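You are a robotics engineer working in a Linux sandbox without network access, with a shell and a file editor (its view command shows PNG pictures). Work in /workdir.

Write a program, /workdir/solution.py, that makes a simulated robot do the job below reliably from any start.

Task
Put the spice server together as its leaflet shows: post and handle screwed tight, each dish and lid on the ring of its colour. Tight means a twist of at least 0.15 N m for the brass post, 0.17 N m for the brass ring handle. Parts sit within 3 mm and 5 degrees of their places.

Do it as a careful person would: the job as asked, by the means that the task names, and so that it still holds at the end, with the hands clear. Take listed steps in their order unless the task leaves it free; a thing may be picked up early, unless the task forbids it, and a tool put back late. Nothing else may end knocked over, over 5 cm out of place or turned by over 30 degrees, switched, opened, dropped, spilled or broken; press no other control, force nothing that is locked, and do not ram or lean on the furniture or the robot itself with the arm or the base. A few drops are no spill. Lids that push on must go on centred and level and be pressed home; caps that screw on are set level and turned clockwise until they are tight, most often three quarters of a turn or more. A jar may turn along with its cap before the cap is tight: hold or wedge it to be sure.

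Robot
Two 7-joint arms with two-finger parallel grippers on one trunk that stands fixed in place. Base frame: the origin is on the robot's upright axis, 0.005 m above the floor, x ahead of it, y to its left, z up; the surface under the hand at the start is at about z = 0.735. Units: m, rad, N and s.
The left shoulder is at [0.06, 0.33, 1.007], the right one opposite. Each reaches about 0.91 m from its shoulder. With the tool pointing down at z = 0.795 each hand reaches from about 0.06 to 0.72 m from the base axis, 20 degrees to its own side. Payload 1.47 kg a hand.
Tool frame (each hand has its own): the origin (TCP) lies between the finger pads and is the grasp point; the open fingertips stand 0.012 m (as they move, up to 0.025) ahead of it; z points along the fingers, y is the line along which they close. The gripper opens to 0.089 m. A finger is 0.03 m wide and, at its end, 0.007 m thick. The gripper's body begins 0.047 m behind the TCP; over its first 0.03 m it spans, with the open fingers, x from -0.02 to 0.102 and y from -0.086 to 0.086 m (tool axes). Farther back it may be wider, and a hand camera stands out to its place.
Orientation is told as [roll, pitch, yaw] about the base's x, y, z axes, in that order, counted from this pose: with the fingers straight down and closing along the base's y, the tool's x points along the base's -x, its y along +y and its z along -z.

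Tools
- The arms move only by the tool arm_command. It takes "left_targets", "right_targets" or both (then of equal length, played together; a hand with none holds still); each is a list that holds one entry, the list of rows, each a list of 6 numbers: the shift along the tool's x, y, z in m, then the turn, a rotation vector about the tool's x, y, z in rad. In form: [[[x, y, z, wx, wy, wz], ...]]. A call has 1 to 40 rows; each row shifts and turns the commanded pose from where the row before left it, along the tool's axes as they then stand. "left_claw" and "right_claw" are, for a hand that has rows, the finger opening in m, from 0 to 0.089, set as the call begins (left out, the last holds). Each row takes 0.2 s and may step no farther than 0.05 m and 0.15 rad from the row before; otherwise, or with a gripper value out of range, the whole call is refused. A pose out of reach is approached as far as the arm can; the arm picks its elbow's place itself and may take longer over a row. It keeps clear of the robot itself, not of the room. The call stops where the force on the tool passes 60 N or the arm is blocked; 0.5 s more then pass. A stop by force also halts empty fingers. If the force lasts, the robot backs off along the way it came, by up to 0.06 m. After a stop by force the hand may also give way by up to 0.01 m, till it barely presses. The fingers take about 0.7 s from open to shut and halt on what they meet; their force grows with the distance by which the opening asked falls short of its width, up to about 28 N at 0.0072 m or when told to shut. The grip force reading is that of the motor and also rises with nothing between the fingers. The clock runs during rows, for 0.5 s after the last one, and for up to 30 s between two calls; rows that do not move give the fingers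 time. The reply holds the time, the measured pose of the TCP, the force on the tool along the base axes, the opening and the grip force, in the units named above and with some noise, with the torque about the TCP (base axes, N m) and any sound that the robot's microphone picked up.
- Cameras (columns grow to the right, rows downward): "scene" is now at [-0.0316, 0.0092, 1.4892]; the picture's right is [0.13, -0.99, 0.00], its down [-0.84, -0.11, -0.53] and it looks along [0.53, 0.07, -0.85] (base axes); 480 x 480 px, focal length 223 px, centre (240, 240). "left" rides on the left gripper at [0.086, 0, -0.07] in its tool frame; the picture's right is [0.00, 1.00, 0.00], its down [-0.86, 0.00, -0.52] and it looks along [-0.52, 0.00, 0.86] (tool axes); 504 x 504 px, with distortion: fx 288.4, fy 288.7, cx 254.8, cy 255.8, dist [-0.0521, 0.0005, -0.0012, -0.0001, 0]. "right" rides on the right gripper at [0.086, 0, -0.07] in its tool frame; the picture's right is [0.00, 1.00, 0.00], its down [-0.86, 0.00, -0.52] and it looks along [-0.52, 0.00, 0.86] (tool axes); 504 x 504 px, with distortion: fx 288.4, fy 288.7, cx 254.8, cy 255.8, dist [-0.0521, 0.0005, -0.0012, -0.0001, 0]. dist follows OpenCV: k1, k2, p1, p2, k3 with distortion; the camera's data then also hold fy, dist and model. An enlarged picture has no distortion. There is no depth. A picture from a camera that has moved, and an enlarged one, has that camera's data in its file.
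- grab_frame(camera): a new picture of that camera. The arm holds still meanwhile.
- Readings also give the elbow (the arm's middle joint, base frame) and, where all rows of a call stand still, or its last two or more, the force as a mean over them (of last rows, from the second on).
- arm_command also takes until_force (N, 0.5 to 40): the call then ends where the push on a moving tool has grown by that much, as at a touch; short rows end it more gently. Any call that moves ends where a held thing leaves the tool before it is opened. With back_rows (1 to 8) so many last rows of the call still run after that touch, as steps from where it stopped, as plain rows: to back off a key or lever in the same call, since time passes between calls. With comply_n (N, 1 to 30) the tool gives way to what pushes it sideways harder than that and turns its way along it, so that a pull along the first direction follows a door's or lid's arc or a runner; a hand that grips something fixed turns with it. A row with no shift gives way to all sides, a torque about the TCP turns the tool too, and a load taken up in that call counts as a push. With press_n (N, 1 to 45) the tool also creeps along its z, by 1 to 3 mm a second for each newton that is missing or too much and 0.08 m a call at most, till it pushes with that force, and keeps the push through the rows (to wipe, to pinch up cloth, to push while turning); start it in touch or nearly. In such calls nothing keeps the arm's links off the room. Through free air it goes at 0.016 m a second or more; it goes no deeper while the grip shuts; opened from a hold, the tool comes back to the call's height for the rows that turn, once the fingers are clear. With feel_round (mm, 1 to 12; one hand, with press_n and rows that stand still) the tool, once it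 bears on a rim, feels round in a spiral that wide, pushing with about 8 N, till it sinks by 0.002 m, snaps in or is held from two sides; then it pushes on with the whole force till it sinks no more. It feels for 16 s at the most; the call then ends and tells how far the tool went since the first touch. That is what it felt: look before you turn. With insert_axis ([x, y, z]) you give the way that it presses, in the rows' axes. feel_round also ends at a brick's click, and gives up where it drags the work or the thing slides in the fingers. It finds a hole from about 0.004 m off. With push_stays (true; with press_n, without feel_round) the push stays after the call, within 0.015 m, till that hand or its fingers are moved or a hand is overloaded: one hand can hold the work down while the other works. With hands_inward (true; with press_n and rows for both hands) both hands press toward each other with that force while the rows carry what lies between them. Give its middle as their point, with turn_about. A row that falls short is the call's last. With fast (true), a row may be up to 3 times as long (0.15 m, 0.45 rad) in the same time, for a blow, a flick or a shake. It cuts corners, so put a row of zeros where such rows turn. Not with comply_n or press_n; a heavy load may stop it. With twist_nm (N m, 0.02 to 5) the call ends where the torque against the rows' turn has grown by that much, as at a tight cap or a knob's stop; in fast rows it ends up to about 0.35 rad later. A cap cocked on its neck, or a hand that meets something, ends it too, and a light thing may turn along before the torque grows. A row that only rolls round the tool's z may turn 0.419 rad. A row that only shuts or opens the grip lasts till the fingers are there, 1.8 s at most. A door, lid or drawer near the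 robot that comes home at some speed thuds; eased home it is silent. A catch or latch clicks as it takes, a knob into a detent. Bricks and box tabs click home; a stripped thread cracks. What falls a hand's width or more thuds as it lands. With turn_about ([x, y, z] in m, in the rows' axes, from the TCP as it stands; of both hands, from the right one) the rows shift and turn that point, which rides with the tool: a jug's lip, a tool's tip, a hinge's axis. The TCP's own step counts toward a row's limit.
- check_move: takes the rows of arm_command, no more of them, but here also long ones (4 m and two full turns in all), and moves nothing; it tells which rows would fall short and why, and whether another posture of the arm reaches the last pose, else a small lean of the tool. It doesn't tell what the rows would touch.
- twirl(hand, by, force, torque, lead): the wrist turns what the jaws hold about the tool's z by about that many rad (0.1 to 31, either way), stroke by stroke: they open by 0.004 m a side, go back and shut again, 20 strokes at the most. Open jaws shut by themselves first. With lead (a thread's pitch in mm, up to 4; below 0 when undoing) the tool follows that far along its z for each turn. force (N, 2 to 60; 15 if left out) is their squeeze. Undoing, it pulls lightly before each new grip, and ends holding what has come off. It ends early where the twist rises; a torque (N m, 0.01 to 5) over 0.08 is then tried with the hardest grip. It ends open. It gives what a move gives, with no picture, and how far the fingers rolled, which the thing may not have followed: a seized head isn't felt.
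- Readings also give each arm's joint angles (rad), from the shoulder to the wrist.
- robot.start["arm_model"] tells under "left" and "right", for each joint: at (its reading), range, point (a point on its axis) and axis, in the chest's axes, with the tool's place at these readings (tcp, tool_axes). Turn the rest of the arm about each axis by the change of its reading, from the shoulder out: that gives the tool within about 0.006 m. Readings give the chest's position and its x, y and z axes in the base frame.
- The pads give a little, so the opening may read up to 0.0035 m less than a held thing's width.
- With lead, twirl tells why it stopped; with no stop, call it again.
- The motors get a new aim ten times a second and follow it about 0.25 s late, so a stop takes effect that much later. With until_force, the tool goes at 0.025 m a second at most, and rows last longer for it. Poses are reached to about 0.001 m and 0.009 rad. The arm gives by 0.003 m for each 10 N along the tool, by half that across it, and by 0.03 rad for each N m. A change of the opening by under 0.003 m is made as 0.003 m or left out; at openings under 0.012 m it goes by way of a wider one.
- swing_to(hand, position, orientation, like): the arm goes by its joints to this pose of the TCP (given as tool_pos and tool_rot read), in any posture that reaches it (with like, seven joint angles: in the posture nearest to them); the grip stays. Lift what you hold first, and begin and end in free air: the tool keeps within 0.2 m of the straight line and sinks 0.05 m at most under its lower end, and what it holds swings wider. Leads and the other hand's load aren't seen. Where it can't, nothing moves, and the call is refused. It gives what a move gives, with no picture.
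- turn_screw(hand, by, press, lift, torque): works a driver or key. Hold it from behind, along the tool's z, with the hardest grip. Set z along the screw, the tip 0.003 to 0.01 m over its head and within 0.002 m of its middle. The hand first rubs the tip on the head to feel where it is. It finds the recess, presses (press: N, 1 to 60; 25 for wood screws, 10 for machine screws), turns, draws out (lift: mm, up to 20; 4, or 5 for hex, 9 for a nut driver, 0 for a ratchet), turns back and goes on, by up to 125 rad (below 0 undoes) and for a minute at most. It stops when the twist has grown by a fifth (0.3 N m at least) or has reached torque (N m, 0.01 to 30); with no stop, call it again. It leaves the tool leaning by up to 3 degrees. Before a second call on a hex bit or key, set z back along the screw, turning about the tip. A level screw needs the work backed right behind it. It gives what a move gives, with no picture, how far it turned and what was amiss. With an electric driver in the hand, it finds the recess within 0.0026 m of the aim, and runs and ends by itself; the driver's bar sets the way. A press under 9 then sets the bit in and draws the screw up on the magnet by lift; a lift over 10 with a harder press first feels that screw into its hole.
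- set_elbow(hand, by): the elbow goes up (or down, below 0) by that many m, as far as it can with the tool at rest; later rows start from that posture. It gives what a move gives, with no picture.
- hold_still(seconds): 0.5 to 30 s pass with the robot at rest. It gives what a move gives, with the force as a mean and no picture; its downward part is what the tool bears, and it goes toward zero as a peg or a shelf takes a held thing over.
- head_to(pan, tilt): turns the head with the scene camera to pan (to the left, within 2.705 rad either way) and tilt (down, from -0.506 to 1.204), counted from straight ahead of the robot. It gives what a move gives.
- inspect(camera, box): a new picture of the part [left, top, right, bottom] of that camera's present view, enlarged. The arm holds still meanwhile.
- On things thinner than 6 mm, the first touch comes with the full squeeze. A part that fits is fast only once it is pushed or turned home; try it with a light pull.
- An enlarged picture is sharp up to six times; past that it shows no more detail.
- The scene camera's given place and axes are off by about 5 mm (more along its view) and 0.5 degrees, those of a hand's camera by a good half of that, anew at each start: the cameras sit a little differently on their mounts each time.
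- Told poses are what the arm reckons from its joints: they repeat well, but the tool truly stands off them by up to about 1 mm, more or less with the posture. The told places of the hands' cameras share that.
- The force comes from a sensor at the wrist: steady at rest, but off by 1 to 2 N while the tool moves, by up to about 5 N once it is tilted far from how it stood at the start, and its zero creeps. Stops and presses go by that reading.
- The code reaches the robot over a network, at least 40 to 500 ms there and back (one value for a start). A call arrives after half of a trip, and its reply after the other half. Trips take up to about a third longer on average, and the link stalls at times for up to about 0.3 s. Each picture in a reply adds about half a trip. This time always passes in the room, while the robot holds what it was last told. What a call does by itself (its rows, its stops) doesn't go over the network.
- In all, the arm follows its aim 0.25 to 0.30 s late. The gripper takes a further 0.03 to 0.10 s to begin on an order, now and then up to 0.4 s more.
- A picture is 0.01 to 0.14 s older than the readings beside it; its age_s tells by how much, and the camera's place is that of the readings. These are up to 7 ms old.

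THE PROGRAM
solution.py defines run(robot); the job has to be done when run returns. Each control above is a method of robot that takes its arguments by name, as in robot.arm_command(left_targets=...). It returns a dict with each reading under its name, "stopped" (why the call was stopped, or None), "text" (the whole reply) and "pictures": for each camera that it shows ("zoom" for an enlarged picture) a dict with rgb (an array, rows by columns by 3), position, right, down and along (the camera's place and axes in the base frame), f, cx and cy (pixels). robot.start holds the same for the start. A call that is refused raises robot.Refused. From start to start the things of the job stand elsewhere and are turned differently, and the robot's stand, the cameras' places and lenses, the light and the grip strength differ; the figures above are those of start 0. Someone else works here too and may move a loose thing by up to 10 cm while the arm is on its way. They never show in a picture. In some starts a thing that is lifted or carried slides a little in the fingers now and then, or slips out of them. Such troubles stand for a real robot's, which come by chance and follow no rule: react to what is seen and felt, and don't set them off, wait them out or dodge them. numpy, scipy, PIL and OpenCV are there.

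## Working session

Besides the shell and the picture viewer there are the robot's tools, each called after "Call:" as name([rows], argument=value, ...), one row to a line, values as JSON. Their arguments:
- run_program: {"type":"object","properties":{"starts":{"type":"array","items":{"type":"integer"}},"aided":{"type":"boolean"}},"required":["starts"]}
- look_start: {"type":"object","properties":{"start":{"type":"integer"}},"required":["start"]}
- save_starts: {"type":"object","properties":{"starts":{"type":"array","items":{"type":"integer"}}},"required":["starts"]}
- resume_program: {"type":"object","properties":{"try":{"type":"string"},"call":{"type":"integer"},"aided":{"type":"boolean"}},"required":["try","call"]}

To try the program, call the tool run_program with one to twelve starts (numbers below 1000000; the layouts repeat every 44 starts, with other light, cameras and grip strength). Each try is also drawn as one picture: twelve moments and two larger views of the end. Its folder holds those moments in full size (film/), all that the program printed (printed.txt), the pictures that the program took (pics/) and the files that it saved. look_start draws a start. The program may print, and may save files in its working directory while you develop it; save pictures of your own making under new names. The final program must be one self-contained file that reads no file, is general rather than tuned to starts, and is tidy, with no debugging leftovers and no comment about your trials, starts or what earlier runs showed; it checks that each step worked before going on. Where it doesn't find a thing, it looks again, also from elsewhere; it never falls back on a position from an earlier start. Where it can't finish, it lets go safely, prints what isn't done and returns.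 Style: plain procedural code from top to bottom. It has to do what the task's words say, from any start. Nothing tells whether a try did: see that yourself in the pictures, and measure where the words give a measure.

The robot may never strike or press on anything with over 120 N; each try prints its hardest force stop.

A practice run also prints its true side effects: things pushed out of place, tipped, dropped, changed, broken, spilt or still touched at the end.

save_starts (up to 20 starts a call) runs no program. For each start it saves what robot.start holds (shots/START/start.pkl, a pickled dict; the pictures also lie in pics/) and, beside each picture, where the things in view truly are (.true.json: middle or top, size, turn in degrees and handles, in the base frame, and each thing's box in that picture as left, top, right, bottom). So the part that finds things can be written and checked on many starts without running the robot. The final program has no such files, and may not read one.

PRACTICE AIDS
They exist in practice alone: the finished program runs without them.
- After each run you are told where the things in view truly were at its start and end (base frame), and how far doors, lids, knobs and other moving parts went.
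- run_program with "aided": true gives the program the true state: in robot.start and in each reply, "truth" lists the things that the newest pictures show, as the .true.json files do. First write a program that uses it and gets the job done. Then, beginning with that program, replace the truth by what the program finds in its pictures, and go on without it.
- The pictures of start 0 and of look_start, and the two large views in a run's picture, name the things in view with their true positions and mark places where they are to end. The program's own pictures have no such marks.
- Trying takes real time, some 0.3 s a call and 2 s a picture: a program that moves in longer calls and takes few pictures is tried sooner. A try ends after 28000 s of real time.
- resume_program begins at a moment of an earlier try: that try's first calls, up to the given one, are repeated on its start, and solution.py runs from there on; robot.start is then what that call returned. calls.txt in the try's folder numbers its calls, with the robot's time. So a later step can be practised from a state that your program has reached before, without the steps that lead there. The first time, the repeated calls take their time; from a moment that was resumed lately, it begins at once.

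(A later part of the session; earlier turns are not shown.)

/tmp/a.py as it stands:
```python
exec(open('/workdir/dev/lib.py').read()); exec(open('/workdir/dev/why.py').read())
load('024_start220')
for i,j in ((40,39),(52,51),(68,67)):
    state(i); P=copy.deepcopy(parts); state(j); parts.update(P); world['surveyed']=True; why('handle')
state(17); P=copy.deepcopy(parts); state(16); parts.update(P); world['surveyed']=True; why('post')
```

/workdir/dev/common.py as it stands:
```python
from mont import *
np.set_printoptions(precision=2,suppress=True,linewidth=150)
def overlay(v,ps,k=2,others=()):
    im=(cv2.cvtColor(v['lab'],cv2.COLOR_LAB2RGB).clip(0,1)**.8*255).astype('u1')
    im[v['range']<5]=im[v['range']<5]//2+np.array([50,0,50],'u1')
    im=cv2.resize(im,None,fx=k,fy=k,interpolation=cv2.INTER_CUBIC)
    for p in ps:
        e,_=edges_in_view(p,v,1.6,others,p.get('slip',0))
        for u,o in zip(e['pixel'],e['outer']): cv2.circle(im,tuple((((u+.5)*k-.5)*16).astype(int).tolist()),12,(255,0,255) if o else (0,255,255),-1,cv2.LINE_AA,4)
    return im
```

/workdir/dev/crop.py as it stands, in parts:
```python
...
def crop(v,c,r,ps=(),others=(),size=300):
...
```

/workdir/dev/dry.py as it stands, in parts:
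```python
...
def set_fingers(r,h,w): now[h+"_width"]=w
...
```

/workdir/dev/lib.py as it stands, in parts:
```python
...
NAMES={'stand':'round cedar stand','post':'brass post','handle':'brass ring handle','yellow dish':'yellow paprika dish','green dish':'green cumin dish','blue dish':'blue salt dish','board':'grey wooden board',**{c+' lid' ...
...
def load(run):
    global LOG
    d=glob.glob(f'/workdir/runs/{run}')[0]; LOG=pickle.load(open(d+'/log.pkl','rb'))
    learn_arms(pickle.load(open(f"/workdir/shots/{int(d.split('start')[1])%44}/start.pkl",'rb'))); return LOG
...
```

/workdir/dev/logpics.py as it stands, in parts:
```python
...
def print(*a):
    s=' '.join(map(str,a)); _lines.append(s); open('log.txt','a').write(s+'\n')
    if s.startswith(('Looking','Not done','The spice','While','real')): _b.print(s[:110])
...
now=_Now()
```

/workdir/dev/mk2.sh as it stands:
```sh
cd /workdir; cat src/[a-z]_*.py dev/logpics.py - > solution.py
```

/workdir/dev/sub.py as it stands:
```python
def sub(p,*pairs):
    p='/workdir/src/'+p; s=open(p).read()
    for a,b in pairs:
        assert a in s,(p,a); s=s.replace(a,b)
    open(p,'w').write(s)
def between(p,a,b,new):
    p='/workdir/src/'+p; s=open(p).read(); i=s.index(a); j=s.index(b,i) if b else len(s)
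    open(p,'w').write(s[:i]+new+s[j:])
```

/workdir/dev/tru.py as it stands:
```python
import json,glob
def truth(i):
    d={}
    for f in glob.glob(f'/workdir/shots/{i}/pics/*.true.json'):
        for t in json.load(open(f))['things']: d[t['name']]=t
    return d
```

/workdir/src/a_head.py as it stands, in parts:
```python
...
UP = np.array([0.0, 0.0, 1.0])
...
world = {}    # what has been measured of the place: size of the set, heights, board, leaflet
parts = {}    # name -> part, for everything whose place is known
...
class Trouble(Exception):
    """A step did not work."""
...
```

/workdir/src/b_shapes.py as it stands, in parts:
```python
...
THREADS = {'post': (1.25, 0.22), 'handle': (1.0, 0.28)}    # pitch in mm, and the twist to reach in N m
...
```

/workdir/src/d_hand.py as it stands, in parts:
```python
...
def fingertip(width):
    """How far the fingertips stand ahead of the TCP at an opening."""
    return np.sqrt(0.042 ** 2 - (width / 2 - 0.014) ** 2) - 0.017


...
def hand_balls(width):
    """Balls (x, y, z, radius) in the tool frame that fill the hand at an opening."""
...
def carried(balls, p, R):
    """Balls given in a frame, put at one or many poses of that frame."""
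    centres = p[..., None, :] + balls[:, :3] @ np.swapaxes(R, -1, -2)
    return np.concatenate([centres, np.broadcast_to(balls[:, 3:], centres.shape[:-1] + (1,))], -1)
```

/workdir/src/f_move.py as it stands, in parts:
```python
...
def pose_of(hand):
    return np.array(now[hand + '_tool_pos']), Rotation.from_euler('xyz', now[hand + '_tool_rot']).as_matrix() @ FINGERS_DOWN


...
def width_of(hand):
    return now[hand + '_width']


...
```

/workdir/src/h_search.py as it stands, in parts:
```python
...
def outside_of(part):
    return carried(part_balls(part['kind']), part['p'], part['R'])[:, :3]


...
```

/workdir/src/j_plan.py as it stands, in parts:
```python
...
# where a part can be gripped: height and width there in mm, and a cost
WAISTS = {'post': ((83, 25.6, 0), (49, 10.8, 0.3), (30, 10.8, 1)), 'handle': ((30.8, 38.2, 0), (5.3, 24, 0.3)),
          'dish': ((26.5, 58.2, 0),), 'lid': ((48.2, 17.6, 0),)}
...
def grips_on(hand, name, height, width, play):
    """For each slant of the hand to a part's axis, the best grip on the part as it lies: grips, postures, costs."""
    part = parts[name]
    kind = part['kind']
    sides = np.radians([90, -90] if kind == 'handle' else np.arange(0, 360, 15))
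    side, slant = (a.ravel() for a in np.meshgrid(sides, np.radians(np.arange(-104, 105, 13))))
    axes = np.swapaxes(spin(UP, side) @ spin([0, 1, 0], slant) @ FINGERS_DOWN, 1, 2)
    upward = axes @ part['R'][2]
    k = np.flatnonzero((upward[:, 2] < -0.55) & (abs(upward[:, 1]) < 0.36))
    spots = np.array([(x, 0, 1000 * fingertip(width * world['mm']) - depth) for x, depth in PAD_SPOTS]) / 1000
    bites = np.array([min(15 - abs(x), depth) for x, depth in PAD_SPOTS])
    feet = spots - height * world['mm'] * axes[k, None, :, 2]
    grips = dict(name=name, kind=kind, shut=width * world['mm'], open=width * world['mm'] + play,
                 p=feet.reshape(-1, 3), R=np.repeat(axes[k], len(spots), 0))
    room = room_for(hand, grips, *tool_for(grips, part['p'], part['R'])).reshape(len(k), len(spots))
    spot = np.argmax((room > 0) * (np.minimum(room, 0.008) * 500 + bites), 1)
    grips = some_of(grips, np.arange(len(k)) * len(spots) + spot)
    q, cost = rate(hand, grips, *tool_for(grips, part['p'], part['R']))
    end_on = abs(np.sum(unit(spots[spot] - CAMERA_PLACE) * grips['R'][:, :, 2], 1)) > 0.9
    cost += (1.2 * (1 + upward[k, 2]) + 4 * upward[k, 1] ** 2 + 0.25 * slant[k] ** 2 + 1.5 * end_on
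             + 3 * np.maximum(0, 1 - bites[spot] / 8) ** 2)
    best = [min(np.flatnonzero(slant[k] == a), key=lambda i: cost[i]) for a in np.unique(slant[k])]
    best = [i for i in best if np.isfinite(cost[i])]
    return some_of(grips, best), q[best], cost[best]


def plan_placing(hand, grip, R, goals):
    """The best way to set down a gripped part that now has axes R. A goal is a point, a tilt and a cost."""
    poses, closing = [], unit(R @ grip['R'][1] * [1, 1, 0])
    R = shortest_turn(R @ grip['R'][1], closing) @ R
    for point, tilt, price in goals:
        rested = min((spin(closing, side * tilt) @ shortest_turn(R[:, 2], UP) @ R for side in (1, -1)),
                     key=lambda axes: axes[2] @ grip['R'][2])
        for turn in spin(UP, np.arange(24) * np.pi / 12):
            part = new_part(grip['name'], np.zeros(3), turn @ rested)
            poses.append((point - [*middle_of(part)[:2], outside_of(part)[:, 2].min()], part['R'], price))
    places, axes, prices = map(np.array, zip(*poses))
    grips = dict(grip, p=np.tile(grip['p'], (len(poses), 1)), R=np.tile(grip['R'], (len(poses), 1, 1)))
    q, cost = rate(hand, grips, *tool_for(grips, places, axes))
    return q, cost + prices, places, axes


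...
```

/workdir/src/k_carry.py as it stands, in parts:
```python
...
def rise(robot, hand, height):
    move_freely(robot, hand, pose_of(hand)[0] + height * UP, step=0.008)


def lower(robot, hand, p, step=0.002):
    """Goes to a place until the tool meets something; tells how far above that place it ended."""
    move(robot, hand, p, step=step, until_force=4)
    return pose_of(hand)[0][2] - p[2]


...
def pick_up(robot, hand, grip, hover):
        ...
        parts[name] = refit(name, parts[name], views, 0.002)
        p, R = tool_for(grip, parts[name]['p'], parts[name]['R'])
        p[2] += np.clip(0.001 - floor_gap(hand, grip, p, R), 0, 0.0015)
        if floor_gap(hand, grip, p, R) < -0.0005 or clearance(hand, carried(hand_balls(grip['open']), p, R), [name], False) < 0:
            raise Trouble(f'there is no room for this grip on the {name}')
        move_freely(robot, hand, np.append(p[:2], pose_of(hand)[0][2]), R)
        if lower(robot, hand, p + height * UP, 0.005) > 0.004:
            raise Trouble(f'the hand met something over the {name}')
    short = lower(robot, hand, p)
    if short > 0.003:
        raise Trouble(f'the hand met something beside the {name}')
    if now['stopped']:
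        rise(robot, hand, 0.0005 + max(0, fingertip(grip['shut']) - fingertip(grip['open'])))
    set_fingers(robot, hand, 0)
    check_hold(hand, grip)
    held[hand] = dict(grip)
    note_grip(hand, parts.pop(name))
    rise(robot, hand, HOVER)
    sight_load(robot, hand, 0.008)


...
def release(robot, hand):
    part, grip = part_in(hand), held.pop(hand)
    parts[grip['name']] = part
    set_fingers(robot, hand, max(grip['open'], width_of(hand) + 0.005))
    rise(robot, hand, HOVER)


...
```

```bash
cd /workdir && cat > /tmp/e.py <<'EOF'
exec(open('dev/sub.py').read())
sub('j_plan.py',("{'post': ((83, 25.6, 0), (49, 10.8, 0.3), (30, 10.8, 1)), 'handle': ((30.8, 38.2, 0), (5.3, 24, 0.3)),","{'post': ((49, 10.8, 0), (83, 25.6, 0), (30, 10.8, 1)), 'handle': ((5.3, 24, 0), (30.8, 38.2, 0.3)),"),
("[90, -90] if kind == 'handle' else","[90, -90] if kind == 'handle' and height > 15 else"),
("""open=width * world['mm'] + play,
""","""open=width * world['mm'] + play,
                 loose=max(waist[1] for waist in WAISTS[kind]) * world['mm'] + play,
"""),
("+ 3 * np.maximum(0, 1 - bites[spot] / 8) ** 2)","+ 5 * np.maximum(0, 1 - bites[spot] / 8) ** 2)"),
("    grips = dict(grip, p=np.tile(grip['p'], (len(poses), 1)), R=np.tile(grip['R'], (len(poses), 1, 1)))",
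 "    grips = dict(grip, open=grip['loose'], p=np.tile(grip['p'], (len(poses), 1)), R=np.tile(grip['R'], (len(poses), 1, 1)))"))
sub('k_carry.py',("max(grip['open'], width_of(hand) + 0.005)","max(grip['loose'], width_of(hand) + 0.005)"))
EOF
python3 /tmp/e.py; python3 /tmp/a.py | cut -c1-200 | tail -14; (python3 dev/dry.py $(seq 0 2 43) > /tmp/d0.txt 2>&1 &) ; timeout 560 python3 dev/dry.py $(seq 1 2 43) > /tmp/d1.txt 2>&1; sort -n /tmp/d0.txt /tmp/d1.txt
```

```text
  30.8 left
  30.8 right
handle tilt 103.5 low -1.3 [ 0.34 -0.02  0.76] stand [0.53 0.04 0.75] mm 0.0010668159042028329
  5.3 left
  5.3 right -104(-6,8):0.8+inf -91(-6,8):0.7+inf -78(-9,5):1.1+inf -65(-9,6):1.2+inf -52(-9,6):1.3+inf 65(9,6):2.7+inf 78(9,5):1.1+inf 91(6,8):0.7+inf 104(6,8):0.8+inf
  30.8 left
  30.8 right -104(12,3):2.6+inf -91(-12,3):2.4+2.9 91(12,3):2.4+2.4 104(12,3):2.6+inf
post tilt 90.8 low -0.9 [ 0.6  -0.1   0.76] stand [0.53 0.04 0.75] mm 0.0010668159042028329
  49 left -104(0,8):2.7+inf -91(-6,8):1.2+inf -78(-6,8):1.1+inf -65(-6,8):1.1+0.7 -52(-6,8):1.3+0.1 -39(-9,5):2.1+0.0 52(6,8):2.8+0.1 65(6,8):2.6+0.1 78(6,8):1.1+0.8 91(6,8):1.2+inf 104(-0,8):2.8+inf
  49 right -104(0,8):1.6+inf -91(-6,8):1.2+inf -78(-6,8):1.1+inf -65(-6,8):1.1+0.8 -52(-6,8):1.4+0.1 -39(-9,5):2.2+0.1 52(6,8):2.9+0.1 65(6,8):2.6+0.2 78(6,8):1.1+1.0 91(6,8):1.2+inf 104(-0,8):1.7+inf
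  83 left -104(10,4):5.1+inf -91(9,6):2.7+inf -78(-10,4):3.4+inf -65(-12,3):3.9+0.1 -52(-12,3):3.9+0.1 52(12,3):5.4+0.1 65(12,3):3.9+0.1 78(10,4):3.4+0.7 91(9,6):3.0+2.2
  83 right -104(10,4):3.7+inf -91(9,6):2.7+inf -78(-10,4):3.3+inf -65(-12,3):4.2+0.2 -52(-12,3):4.6+0.1 52(12,3):6.1+0.1 65(12,3):4.2+0.2 78(10,4):3.7+0.8 91(9,6):3.6+2.3
  30 left -104(9,6):2.5+inf -91(6,8):0.9+inf -78(9,6):1.4+inf -52(-10,4):1.9+0.6 -39(-6,8):1.4+0.5 52(10,4):3.4+0.6 78(-9,6):1.4+1.1 91(-6,8):0.9+inf 104(-9,6):2.8+inf
  30 right -104(6,8):1.1+inf -91(6,8):0.9+inf -78(9,6):1.4+inf -52(-10,4):2.0+0.6 -39(-6,8):1.5+0.6 52(10,4):3.5+0.6 78(-9,6):1.4+1.2 91(-6,8):0.9+inf 104(-6,8):1.2+inf
0 32 pp:r0.7/-52(12, 26) hh:-inf/0None hh:r0.8/-52(26, 40) yd:r0.4/-13 gd:l0.4/13 bd:l0.4/-13 yl:r0.2/-13 gl:r0.1/0 bl:l0.4/-26
1 31 pp:r0.9/-65(24, 38) hh:l3.0/65(36, 50) yd:l0.5/0 gd:l0.6/13 bd:l0.6/-13 yl:l0.1/0 gl:l0.1/13 bl:l0.2/13
2 31 pp:r1.4/-52(11, 25) hh:l3.1/-65(38, 52) yd:l0.5/-13 gd:l0.5/13 bd:l0.5/-13 yl:r0.1/0 gl:l0.0/0 bl:l0.3/13
3 39 pp:l1.6/78(24, 38) hh:r3.4/65(36, 50) yd:r1.5/-39 gd:l0.6/13 bd:l1.3/-26 yl:r0.3/-26 gl:r0.1/-13 bl:l2.4/-52
4 34 pp:l2.3/-52(11, 25) hh:r3.1/-65(39, 53) yd:l0.5/13 gd:l0.4/13 bd:r0.8/-26 yl:l0.1/13 gl:l0.1/13 bl:r0.1/0
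5 34 pp:l1.3/-65(25, 39) hh:l3.1/65(37, 51) yd:l0.6/13 gd:l0.5/-13 bd:l0.5/13 yl:l0.0/0 gl:r0.1/0 bl:r0.1/-13
6 29 pp:l0.9/-52(11, 25) hh:r3.3/-78(38, 52) yd:l0.8/-26 gd:l0.2/13 bd:l0.5/-13 yl:r0.1/13 gl:r0.1/13 bl:r0.1/0
7 29 pp:r1.1/-65(25, 39) hh:-inf/0None hh:l0.9/91(24, 38) yd:l0.5/0 gd:l4.4/-52 bd:l0.5/13 yl:l0.0/0 gl:r0.2/13 bl:r0.1/13
8 33 pp:l1.2/-65(25, 39) hh:r3.4/65(37, 51) yd:l0.6/-13 gd:l0.7/-13 bd:l0.6/-13 yl:l0.0/0 gl:l0.0/0 bl:r0.0/0
9 28 pp:l1.3/-65(24, 38) hh:l3.8/-78(35, 49) yd:l0.7/-13 gd:l0.7/-13 bd:l1.7/-39 yl:l0.1/13 gl:l0.1/0 bl:r0.0/0
10 30 pp:l1.3/-52(10, 24) hh:r3.3/-78(36, 50) yd:r0.7/-13 gd:l0.3/13 bd:l0.5/0 yl:r0.1/0 gl:r0.1/0 bl:r0.6/13
11 35 pp:l1.0/-65(25, 39) hh:l3.3/78(38, 52) yd:l0.5/13 gd:l2.2/-26 bd:l0.3/-13 yl:l0.1/0 gl:l0.4/-26 bl:r0.2/13
12 30 pp:l3.8/78(10, 24) hh:r3.2/-52(37, 51) yd:l0.6/0 gd:l0.6/13 bd:l0.5/0 yl:r0.5/-39 gl:r0.2/-13 bl:l0.1/13
13 31 pp:l0.8/-65(26, 40) hh:l3.1/-65(39, 53) yd:l0.5/-13 gd:l0.4/13 bd:l0.8/-26 yl:l0.1/0 gl:l0.3/-26 bl:l0.2/-13
14 31 pp:-inf/0None pp:l0.9/-91(11, 25) hh:l4.1/-78(39, 53) yd:l0.6/-13 gd:l0.5/-13 bd:l0.5/13 yl:l0.1/0 gl:l0.0/0 bl:r0.1/0
15 28 pp:r2.1/-52(26, 40) hh:-inf/0None hh:l0.7/-91(24, 38) yd:l0.2/-13 gd:l0.6/-13 bd:l0.5/-13 yl:l0.1/13 gl:l0.1/0 bl:r0.1/13
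16 27 pp:l0.8/-65(27, 41) hh:l3.0/-39(25, 39) yd:l0.4/13 gd:l0.5/-13 bd:l0.5/13 yl:r0.9/-52 gl:l0.1/0 bl:r0.1/13
17 34 pp:l1.9/-52(12, 26) hh:l2.9/-65(41, 55) yd:l0.4/13 gd:l0.4/-13 bd:l0.4/13 yl:l0.4/-26 gl:r0.1/0 bl:l0.1/0
18 45 pp:r2.7/78(11, 25) hh:l3.3/78(38, 52) yd:l0.5/13 gd:l0.5/13 bd:-inf/0 bd:l0.0/0 yl:r1.3/-65 gl:l0.1/13 bl:r2.1/-65
19 31 pp:l1.6/-52(11, 25) hh:l3.5/78(38, 52) yd:l0.5/13 gd:l0.6/0 bd:r0.5/13 yl:l0.1/13 gl:l0.1/-13 bl:r0.1/13
20 38 pp:l1.8/78(11, 25) hh:-inf/0None hh:l2.0/-104(25, 39) yd:l0.4/13 gd:l1.4/-13 bd:-inf/0 bd:l0.0/0 yl:l0.1/0 gl:l0.1/13 bl:r1.2/-52
21 31 pp:r1.4/-52(24, 38) hh:l3.3/78(36, 50) yd:r0.6/0 gd:l0.6/13 bd:l0.6/0 yl:l0.1/0 gl:r0.1/0 bl:r0.7/-13
22 29 pp:l0.7/-52(26, 40) hh:l2.6/-65(40, 54) yd:l0.5/-13 gd:l0.5/13 bd:l0.5/-13 yl:l0.1/0 gl:l0.1/0 bl:l0.1/0
23 29 pp:l1.4/78(24, 38) hh:l3.3/78(36, 50) yd:l0.6/-13 gd:l0.6/-13 bd:l0.6/-13 yl:l0.0/0 gl:l0.1/0 bl:r0.0/0
24 30 pp:l1.0/-39(27, 41) hh:l3.9/78(40, 54) yd:l0.5/-13 gd:l0.5/13 bd:l0.4/-13 yl:r0.1/0 gl:l0.1/0 bl:l0.2/13
25 27 pp:l1.4/-52(10, 24) hh:-inf/0None hh:-inf/0None yd:l0.4/-13 gd:l0.6/13 bd:l0.5/0 yl:l0.1/0 gl:r0.1/0 bl:l0.5/-26
26 29 pp:r0.8/-65(24, 38) hh:l3.0/65(36, 50) yd:l0.6/13 gd:l0.6/0 bd:l0.6/13 yl:r0.2/13 gl:r0.1/0 bl:r0.1/0
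27 28 pp:r0.7/-52(26, 40) hh:l3.4/65(39, 53) yd:l0.5/-13 gd:l2.2/78 bd:l0.5/-13 yl:r0.1/13 gl:l0.1/0 bl:r0.2/-13
28 31 pp:l1.5/-65(24, 38) hh:l3.2/-65(36, 50) yd:r0.6/-13 gd:l0.6/13 bd:l0.7/-13 yl:r0.2/-13 gl:r0.1/0 bl:l0.7/-26
29 28 pp:l2.5/78(11, 25) hh:-inf/0None hh:r0.8/-91(25, 39) yd:l0.4/-13 gd:l0.5/13 bd:l0.8/-26 yl:l0.1/0 gl:l0.1/0 bl:l0.1/0
30 26 pp:l0.8/-52(25, 39) hh:l7.2/91(38, 43) yd:l0.5/-13 gd:l0.4/-13 bd:l0.3/13 yl:l0.2/-26 gl:r0.1/13 bl:r0.2/0
31 31 pp:l0.9/-65(26, 40) hh:l3.1/-65(38, 52) yd:l0.6/-13 gd:l0.4/13 bd:l0.5/13 yl:r0.2/13 gl:r0.1/0 bl:r0.1/0
32 31 pp:r1.6/78(10, 24) hh:l3.0/65(36, 50) yd:l0.6/13 gd:l1.0/-13 bd:l0.6/0 yl:r0.2/-13 gl:r0.1/0 bl:r0.1/0
33 26 pp:l1.8/78(25, 39) hh:l3.7/-78(38, 52) yd:l0.5/0 gd:l1.3/-26 bd:l0.5/13 yl:l0.2/-13 gl:l0.1/13 bl:l1.3/-65
35 28 pp:l1.8/78(28, 42) hh:l4.1/-78(41, 55) yd:l0.5/-13 gd:l0.5/13 bd:l0.4/-13 yl:l0.1/13 gl:l0.2/-26 bl:l0.1/-13
```

```bash
cd /workdir && sort -n /tmp/d0.txt /tmp/d1.txt | tail -5; cat > /tmp/a.py <<'EOF'
exec(open('/workdir/dev/lib.py').read())
from PIL import Image
ims=[]
for s in (25,30,20,29,14,12):
    st=pickle.load(open(f'/workdir/shots/{s}/start.pkl','rb')); T=truth(s); t=T[NAMES['handle' if s not in(14,12) else 'post']]
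    print(s,t)
    best=None
    for c,pic in st['pictures'].items():
        l=np.array([pic['right'],pic['down'],pic['along']])@(np.array(t['centre'])-pic['position']); u,v=l[:2]/l[2]*pic['f']+[pic['cx'],pic['cy']]; h=pic['f']*.09/l[2]
        if 20<u<480 and 20<v<480 and (best is None or h>best[0]): best=(h,u,v,pic)
    h,u,v,pic=best; ims.append(np.array(Image.fromarray(pic['rgb']).crop((int(u-h),int(v-h),int(u+h),int(v+h))).resize((240,240),Image.BICUBIC)))
Image.fromarray(np.vstack([np.hstack(ims[:3]),np.hstack(ims[3:])])).save('/tmp/m.png')
EOF
python3 /tmp/a.py | cut -c1-200
```

```text
32 31 pp:r1.6/78(10, 24) hh:l3.0/65(36, 50) yd:l0.6/13 gd:l1.0/-13 bd:l0.6/0 yl:r0.2/-13 gl:r0.1/0 bl:r0.1/0
33 26 pp:l1.8/78(25, 39) hh:l3.7/-78(38, 52) yd:l0.5/0 gd:l1.3/-26 bd:l0.5/13 yl:l0.2/-13 gl:l0.1/13 bl:l1.3/-65
34 30 pp:l0.9/-52(24, 38) hh:r3.1/-52(36, 50) yd:l0.6/-13 gd:l0.6/-13 bd:l0.6/-13 yl:l0.1/13 gl:l0.1/0 bl:l0.1/0
35 28 pp:l1.8/78(28, 42) hh:l4.1/-78(41, 55) yd:l0.5/-13 gd:l0.5/13 bd:l0.4/-13 yl:l0.1/13 gl:l0.2/-26 bl:l0.1/-13
36 30 pp:l0.8/-65(25, 39) hh:-inf/0None hh:l1.1/-104(24, 38) yd:l0.6/-13 gd:l0.4/0 bd:l0.9/-13 yl:r0.1/0 gl:r0.1/0 bl:r0.4/-26
25 {'name': 'brass ring handle', 'centre': [0.362, -0.13, 0.758], 'size': [0.038, 0.023, 0.048], 'yaw': -98.0, 'tilt': 97, 'foot_top_z': [0.738, 0.779], 'box': [51, 140, 71, 177]}
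30 {'name': 'brass ring handle', 'centre': [0.488, -0.122, 0.75], 'size': [0.039, 0.024, 0.05], 'yaw': -41.0, 'tilt': 104, 'foot_top_z': [0.732, 0.767], 'box': [6, 206, 41, 239]}
20 {'name': 'brass ring handle', 'centre': [0.45, 0.063, 0.761], 'size': [0.041, 0.025, 0.053], 'yaw': -111.0, 'tilt': 109, 'foot_top_z': [0.738, 0.785], 'box': [57, 134, 97, 186]}
29 {'name': 'brass ring handle', 'centre': [0.256, 0.094, 0.75], 'size': [0.041, 0.025, 0.052], 'yaw': -38.0, 'tilt': 110, 'foot_top_z': [0.719, 0.782], 'box': [141, -13, 191, 19]}
14 {'name': 'brass post', 'centre': [0.615, 0.367, 0.762], 'size': [0.028, 0.028, 0.108], 'yaw': 71.0, 'tilt': 91, 'foot_top_z': [0.744, 0.78], 'box': [338, 263, 383, 322]}
12 {'name': 'brass post', 'centre': [0.399, 0.266, 0.766], 'size': [0.027, 0.027, 0.103], 'yaw': -122.0, 'tilt': 98, 'foot_top_z': [0.743, 0.789], 'box': [331, 88, 376, 197]}
```

View /tmp/m.png

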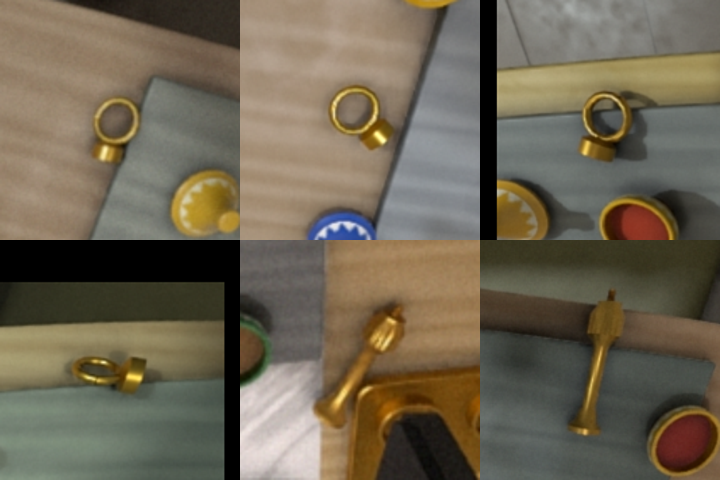

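```bash
cd /workdir && pkill -f dry.py; cat > /tmp/e.py <<'EOF'
exec(open('dev/sub.py').read())
sub('j_plan.py',("(abs(upward[:, 1]) < 0.36)","(abs(upward[:, 1]) < (0.62 if kind in THREADS else 0.36))"))
between('k_carry.py',"    short = lower(robot, hand, p)","    set_fingers(robot, hand, 0)\n",'''    # on a part that lies low, the fingers go on until they feel the table, to get the deepest bite
    lies_low = carried(hand_balls(grip['shut']), p, R)[:, 2].min() - outside_of(parts[name])[:, 2].min() < 0.0045
    if lower(robot, hand, p - 0.004 * lies_low * UP, 0.0012) > 0.003 + 0.004 * lies_low:
        raise Trouble(f'the hand met something beside the {name}')
    print('   down', lies_low, np.round((pose_of(hand)[0] - p) * 1e3, 1), bool(now['stopped']), np.round(now[hand + '_contact_force'], 1), round(1e3 * (carried(hand_balls(grip['open']), *pose_of(hand))[:, 2].min() - world['level']), 1))
    if now['stopped'] or lies_low:
        rise(robot, hand, 0.0002 + max(0, fingertip(grip['shut']) - fingertip(grip['open'])) * -R[2, 2])
''')
EOF
python3 /tmp/e.py; python3 dev/dry.py 25 ; sh dev/mk2.sh </dev/null
```

```text
25 28 pp:l1.4/-52(10, 24) hh:-inf/0None hh:-inf/0None yd:l0.4/-13 gd:l0.6/13 bd:l0.5/0 yl:l0.1/0 gl:r0.1/0 bl:l0.5/-26
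```

Call:
run_program(starts=[245,234,249,240,225,227,238,232])

```text
start 245: the program ran to its end; ended at 575 s after 320 calls; force stops 0; side effects: none; picture: runs/025_start245/film.png
truly, at the start (base frame, m): round cedar stand middle [0.581, 0.074, 0.777], turned -103.0 degrees; blue salt dish middle [0.584, 0.257, 0.776], turned -103.0 degrees; small blue cone lid middle [0.663, -0.108, 0.786], turned 84.0 degrees; green cumin dish middle [0.697, 0.286, 0.776], turned 64.0 degrees; small green cone lid middle [0.533, -0.152, 0.786], turned -20.0 degrees; yellow paprika dish middle [0.474, 0.365, 0.764], turned -167.0 degrees; small yellow cone lid middle [0.418, -0.05, 0.786], turned 147.0 degrees; brass post middle [0.476, 0.146, 0.773], turned -1.0 degrees; brass ring handle middle [0.37, -0.134, 0.759], turned -126.0 degrees; grey wooden board middle [0.539, 0.084, 0.755], turned -103.0 degrees; crank knob middle [0.57, -0.423, 0.764], turned -101.0 degrees; red napkin middle [0.729, -0.277, 0.773], its own corners [[0.794, -0.196, 0.75], [0.713, -0.244, 0.749], [0.694, -0.385, 0.749], [0.79, -0.248, 0.749]], 17% lying open; mill drawer middle [0.553, -0.517, 0.766], turned -101.0 degrees; hopper cover middle [0.674, -0.439, 0.758], turned -101.0 degrees
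truly, at the end (base frame, m): round cedar stand middle [0.581, 0.075, 0.777], turned 51.0 degrees; blue salt dish middle [0.584, 0.257, 0.776], turned -103.0 degrees; small blue cone lid middle [0.663, -0.108, 0.786], turned 84.0 degrees; green cumin dish middle [0.697, 0.286, 0.776], turned 64.0 degrees; small green cone lid middle [0.533, -0.152, 0.786], turned -20.0 degrees; yellow paprika dish middle [0.474, 0.365, 0.764], turned -167.0 degrees; small yellow cone lid middle [0.418, -0.05, 0.786], turned 147.0 degrees; brass post middle [0.581, 0.075, 0.833], turned 32.0 degrees; brass ring handle middle [0.468, 0.23, 0.768], turned -59.0 degrees
Looking again: a move ended early: stopped in row 6 (left hand): the held thing left the tool; the commanded p
Looking again: a move ended early: stopped in row 8 (right hand): the held thing left the tool; the commanded 
Looking again: the handle can't be set down from this grip.
Looking again: the handle can't be set down from this grip.
Not done: handle, yellow dish, green dish, blue dish, yellow lid, green lid, blue lid
real 873 cpu 224 pics 146

start 234: the program ran to its end; ended at 1060 s after 513 calls; force stops 0; side effects: none; picture: runs/025_start234/film.png
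truly, at the start (base frame, m): round cedar stand middle [0.584, 0.093, 0.779], turned 16.0 degrees; blue salt dish middle [0.464, 0.301, 0.778], turned -78.0 degrees; small blue cone lid middle [0.633, -0.124, 0.789], turned -116.0 degrees; green cumin dish middle [0.584, 0.259, 0.778], turned -141.0 degrees; small green cone lid middle [0.515, -0.13, 0.789], turned -83.0 degrees; yellow paprika dish middle [0.341, 0.249, 0.778], turned -170.0 degrees; small yellow cone lid middle [0.406, -0.041, 0.789], turned -39.0 degrees; brass post middle [0.614, 0.362, 0.762], turned 71.0 degrees; brass ring handle middle [0.396, 0.167, 0.77], turned -140.0 degrees; crank knob middle [0.693, -0.415, 0.767], turned -82.0 degrees; red napkin middle [0.795, -0.225, 0.774], its own corners [[0.829, -0.127, 0.751], [0.768, -0.198, 0.75], [0.797, -0.338, 0.75], [0.843, -0.178, 0.75]], 17% lying open; mill drawer middle [0.708, -0.509, 0.766], turned -82.0 degrees; hopper cover middle [0.796, -0.396, 0.758], turned -82.0 degrees; grey wooden board middle [0.487, 0.063, 0.755], turned -83.0 degrees; grinding ring middle [0.829, -0.492, 0.758], turned -82.0 degrees; spindle sleeve middle [0.891, -0.388, 0.77], turned -82.0 degrees
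truly, at the end (base frame, m): round cedar stand middle [0.583, 0.091, 0.779], turned 1.0 degrees; blue salt dish middle [0.465, 0.3, 0.778], turned -79.0 degrees; small blue cone lid middle [0.633, -0.124, 0.789], turned -116.0 degrees; green cumin dish middle [0.585, 0.259, 0.778], turned -141.0 degrees; small green cone lid middle [0.516, -0.13, 0.789], turned -83.0 degrees; yellow paprika dish middle [0.341, 0.249, 0.778], turned -170.0 degrees; small yellow cone lid middle [0.407, -0.041, 0.789], turned -40.0 degrees; brass post middle [0.583, 0.091, 0.839], turned 171.0 degrees; brass ring handle middle [0.583, 0.091, 0.91], turned 165.0 degrees
Looking again: there is no room for this grip on the post.
Looking again: the handle does not get tight.
Looking again: there is no room to grip the handle.
Looking again: the handle is not where it was.
Not done: handle, yellow dish, green dish, blue dish, yellow lid, green lid, blue lid
real 1585 cpu 374 pics 186

start 249: the program ran to its end; ended at 402 s after 260 calls; force stops 0; side effects: none; picture: runs/025_start249/film.png
truly, at the start (base frame, m): round cedar stand middle [0.46, 0.174, 0.762], turned -174.0 degrees; blue salt dish middle [0.304, 0.332, 0.761], turned 33.0 degrees; small blue cone lid middle [0.55, -0.06, 0.76], turned -122.0 degrees; green cumin dish middle [0.532, 0.366, 0.761], turned -113.0 degrees; small green cone lid middle [0.444, -0.039, 0.772], turned 72.0 degrees; yellow paprika dish middle [0.571, 0.465, 0.748], turned -87.0 degrees; small yellow cone lid middle [0.311, -0.033, 0.772], turned 145.0 degrees; brass post middle [0.304, 0.459, 0.746], turned 90.0 degrees; brass ring handle middle [0.243, 0.095, 0.74], turned 4.0 degrees; grey wooden board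 middle [0.414, 0.192, 0.738], turned -85.0 degrees; spice server leaflet middle [0.782, 0.264, 0.865], turned -79.0 degrees; crank knob middle [0.584, -0.283, 0.748], turned -86.0 degrees
truly, at the end (base frame, m): round cedar stand middle [0.461, 0.172, 0.762], turned -179.0 degrees; blue salt dish middle [0.304, 0.332, 0.761], turned 33.0 degrees; small blue cone lid middle [0.55, -0.06, 0.76], turned -122.0 degrees; green cumin dish middle [0.532, 0.366, 0.761], turned -113.0 degrees; small green cone lid middle [0.444, -0.039, 0.772], turned 72.0 degrees; yellow paprika dish middle [0.571, 0.465, 0.748], turned -87.0 degrees; small yellow cone lid middle [0.311, -0.033, 0.772], turned 145.0 degrees; brass post middle [0.461, 0.172, 0.823], turned 157.0 degrees; brass ring handle middle [0.243, 0.095, 0.74], turned 4.0 degrees; grey wooden board middle [0.414, 0.192, 0.738], turned -85.0 degrees
Looking again: there is no room to grip the handle.
Looking again: there is no room to grip the handle.
Looking again: there is no room to grip the handle.
Looking again: there is no room to grip the handle.
Not done: handle, yellow dish, green dish, blue dish, yellow lid, green lid, blue lid
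real 547 cpu 85 pics 123

start 240: the program ran to its end; ended at 1209 s after 893 calls; force stops 0; side effects: none; picture: runs/025_start240/film.png
truly, at the start (base frame, m): round cedar stand middle [0.695, 0.118, 0.772], turned 175.0 degrees; blue salt dish middle [0.632, 0.337, 0.771], turned -24.0 degrees; small blue cone lid middle [0.758, -0.113, 0.783], turned 136.0 degrees; green cumin dish middle [0.789, 0.345, 0.758], turned -79.0 degrees; small green cone lid middle [0.57, -0.124, 0.783], turned -153.0 degrees; yellow paprika dish middle [0.531, 0.078, 0.771], turned 34.0 degrees; small yellow cone lid middle [0.523, -0.042, 0.783], turned -174.0 degrees; brass post middle [0.703, 0.292, 0.768], turned 24.0 degrees; brass ring handle middle [0.45, 0.063, 0.761], turned -111.0 degrees; grey wooden board middle [0.6, 0.104, 0.748], turned -88.0 degrees
truly, at the end (base frame, m): round cedar stand middle [0.7, 0.119, 0.772], turned 165.0 degrees; blue salt dish middle [0.746, 0.072, 0.792], turned 75.0 degrees; small blue cone lid middle [0.747, 0.072, 0.83], turned -149.0 degrees; green cumin dish middle [0.717, 0.183, 0.792], turned -139.0 degrees; small green cone lid middle [0.717, 0.182, 0.83], turned -168.0 degrees; yellow paprika dish middle [0.636, 0.102, 0.792], turned 34.0 degrees; small yellow cone lid middle [0.635, 0.102, 0.83], turned -148.0 degrees; brass post middle [0.7, 0.119, 0.834], turned 28.0 degrees; brass ring handle middle [0.7, 0.119, 0.907], turned 123.0 degrees
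Looking again: a swing ended early: stopped (left hand): the held thing left the tool; the commanded pose is n
Looking again: the blue dish does not go into its seat.
Looking again: the blue dish can't be set down from this grip.
The spice server is put together.
real 1591 cpu 188 pics 324

start 225: the program ran to its end; ended at 863 s after 652 calls; force stops 0; side effects: none; picture: runs/025_start225/film.png
truly, at the start (base frame, m): round cedar stand middle [0.581, 0.096, 0.762], turned 0.0 degrees; blue salt dish middle [0.516, 0.345, 0.761], turned -96.0 degrees; small blue cone lid middle [0.656, -0.099, 0.772], turned 10.0 degrees; green cumin dish middle [0.632, 0.299, 0.761], turned 104.0 degrees; small green cone lid middle [0.571, -0.116, 0.772], turned -133.0 degrees; yellow paprika dish middle [0.424, 0.249, 0.761], turned 33.0 degrees; small yellow cone lid middle [0.47, -0.115, 0.772], turned 144.0 degrees; brass post middle [0.514, 0.242, 0.758], turned 130.0 degrees; brass ring handle middle [0.429, 0.105, 0.754], turned -48.0 degrees; grey wooden board middle [0.528, 0.115, 0.739], turned -82.0 degrees
truly, at the end (base frame, m): round cedar stand middle [0.583, 0.096, 0.762], turned -7.0 degrees; blue salt dish middle [0.532, 0.133, 0.781], turned -56.0 degrees; small blue cone lid middle [0.532, 0.133, 0.817], turned 39.0 degrees; green cumin dish middle [0.574, 0.034, 0.781], turned 74.0 degrees; small green cone lid middle [0.574, 0.034, 0.817], turned -121.0 degrees; yellow paprika dish middle [0.64, 0.119, 0.781], turned 124.0 degrees; small yellow cone lid middle [0.64, 0.118, 0.817], turned 83.0 degrees; brass post middle [0.583, 0.096, 0.821], turned -59.0 degrees; brass ring handle middle [0.583, 0.096, 0.889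], turned 43.0 degrees
Looking again: the green dish is not where it was.
The spice server is put together.
real 1175 cpu 130 pics 262

start 227: the program ran to its end; ended at 949 s after 626 calls; force stops 0; side effects: none; picture: runs/025_start227/film.png
truly, at the start (base frame, m): round cedar stand middle [0.606, 0.078, 0.777], turned 41.0 degrees; blue salt dish middle [0.518, 0.332, 0.776], turned -63.0 degrees; small blue cone lid middle [0.712, -0.145, 0.787], turned 16.0 degrees; green cumin dish middle [0.696, 0.285, 0.771], turned -78.0 degrees; small green cone lid middle [0.556, -0.171, 0.787], turned 14.0 degrees; yellow paprika dish middle [0.384, 0.266, 0.776], turned -20.0 degrees; small yellow cone lid middle [0.449, -0.076, 0.787], turned -155.0 degrees; brass post middle [0.459, -0.151, 0.773], turned -92.0 degrees; brass ring handle middle [0.367, 0.16, 0.765], turned -53.0 degrees; grey wooden board middle [0.544, 0.084, 0.754], turned -78.0 degrees
truly, at the end (base frame, m): round cedar stand middle [0.606, 0.08, 0.777], turned 9.0 degrees; blue salt dish middle [0.547, 0.103, 0.796], turned -3.0 degrees; small blue cone lid middle [0.547, 0.103, 0.833], turned 46.0 degrees; green cumin dish middle [0.616, 0.017, 0.796], turned -27.0 degrees; small green cone lid middle [0.615, 0.018, 0.833], turned 44.0 degrees; yellow paprika dish middle [0.655, 0.12, 0.796], turned 55.0 degrees; small yellow cone lid middle [0.655, 0.12, 0.833], turned -170.0 degrees; brass post middle [0.606, 0.08, 0.837], turned -48.0 degrees; brass ring handle middle [0.606, 0.08, 0.906], turned -8.0 degrees
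The spice server is put together.
real 1221 cpu 117 pics 223

start 238: the program ran to its end; ended at 1282 s after 636 calls; force stops 0; side effects: none; picture: runs/025_start238/film.png
truly, at the start (base frame, m): round cedar stand middle [0.71, 0.152, 0.759], turned -173.0 degrees; blue salt dish middle [0.618, 0.34, 0.758], turned -15.0 degrees; small blue cone lid middle [0.704, -0.145, 0.763], turned -150.0 degrees; green cumin dish middle [0.504, 0.23, 0.758], turned 33.0 degrees; small green cone lid middle [0.514, -0.05, 0.769], turned -16.0 degrees; yellow paprika dish middle [0.522, 0.35, 0.758], turned 44.0 degrees; small yellow cone lid middle [0.798, -0.047, 0.763], turned 6.0 degrees; brass post middle [0.641, -0.045, 0.756], turned 88.0 degrees; brass ring handle middle [0.486, 0.021, 0.75], turned 73.0 degrees; crank knob middle [0.717, -0.373, 0.746], turned -96.0 degrees; mill drawer middle [0.71, -0.468, 0.748], turned -96.0 degrees; grey wooden board middle [0.625, 0.128, 0.736], turned -96.0 degrees; red napkin middle [0.86, -0.211, 0.755], its own corners [[0.916, -0.124, 0.732], [0.84, -0.18, 0.731], [0.836, -0.323, 0.731], [0.918, -0.177, 0.731]], 17% lying open; hopper cover middle [0.822, -0.379, 0.74], turned -96.0 degrees
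truly, at the end (base frame, m): round cedar stand middle [0.713, 0.152, 0.759], turned 123.0 degrees; blue salt dish middle [0.716, 0.088, 0.778], turned 165.0 degrees; small blue cone lid middle [0.717, 0.088, 0.815], turned -60.0 degrees; green cumin dish middle [0.766, 0.186, 0.778], turned 123.0 degrees; small green cone lid middle [0.766, 0.187, 0.815], turned 44.0 degrees; yellow paprika dish middle [0.656, 0.181, 0.778], turned 59.0 degrees; small yellow cone lid middle [0.656, 0.18, 0.815], turned 5.0 degrees; brass post middle [0.713, 0.152, 0.819], turned 175.0 degrees; brass ring handle middle [0.713, 0.152, 0.889], turned -22.0 degrees
The spice server is put together.
real 1556 cpu 114 pics 217

start 232: the program ran to its end; ended at 1109 s after 755 calls; force stops 0; side effects: none; picture: runs/025_start232/film.png
truly, at the start (base frame, m): round cedar stand middle [0.582, 0.102, 0.775], turned -97.0 degrees; blue salt dish middle [0.575, 0.275, 0.774], turned 71.0 degrees; small blue cone lid middle [0.556, -0.115, 0.785], turned -124.0 degrees; green cumin dish middle [0.696, 0.264, 0.774], turned 141.0 degrees; small green cone lid middle [0.408, -0.153, 0.773], turned -142.0 degrees; yellow paprika dish middle [0.454, 0.34, 0.774], turned -177.0 degrees; small yellow cone lid middle [0.711, -0.085, 0.778], turned -14.0 degrees; brass post middle [0.398, 0.266, 0.766], turned -122.0 degrees; brass ring handle middle [0.395, -0.023, 0.767], turned -152.0 degrees; grey wooden board middle [0.537, 0.107, 0.753], turned -97.0 degrees; crank knob middle [0.62, -0.395, 0.763], turned -97.0 degrees; red napkin middle [0.766, -0.236, 0.772], its own corners [[0.824, -0.15, 0.748], [0.747, -0.204, 0.747], [0.74, -0.347, 0.747], [0.825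, -0.202, 0.747]], 17% lying open; mill drawer middle [0.612, -0.49, 0.763], turned -97.0 degrees
truly, at the end (base frame, m): round cedar stand middle [0.581, 0.106, 0.775], turned -117.0 degrees; blue salt dish middle [0.633, 0.139, 0.794], turned 102.0 degrees; small blue cone lid middle [0.633, 0.139, 0.829], turned 177.0 degrees; green cumin dish middle [0.526, 0.134, 0.794], turned 6.0 degrees; small green cone lid middle [0.525, 0.134, 0.829], turned -113.0 degrees; yellow paprika dish middle [0.583, 0.045, 0.794], turned 139.0 degrees; small yellow cone lid middle [0.584, 0.045, 0.829], turned 16.0 degrees; brass post middle [0.581, 0.106, 0.833], turned -17.0 degrees; brass ring handle middle [0.581, 0.106, 0.9], turned 109.0 degrees
The spice server is put together.
real 1494 cpu 120 pics 232
```

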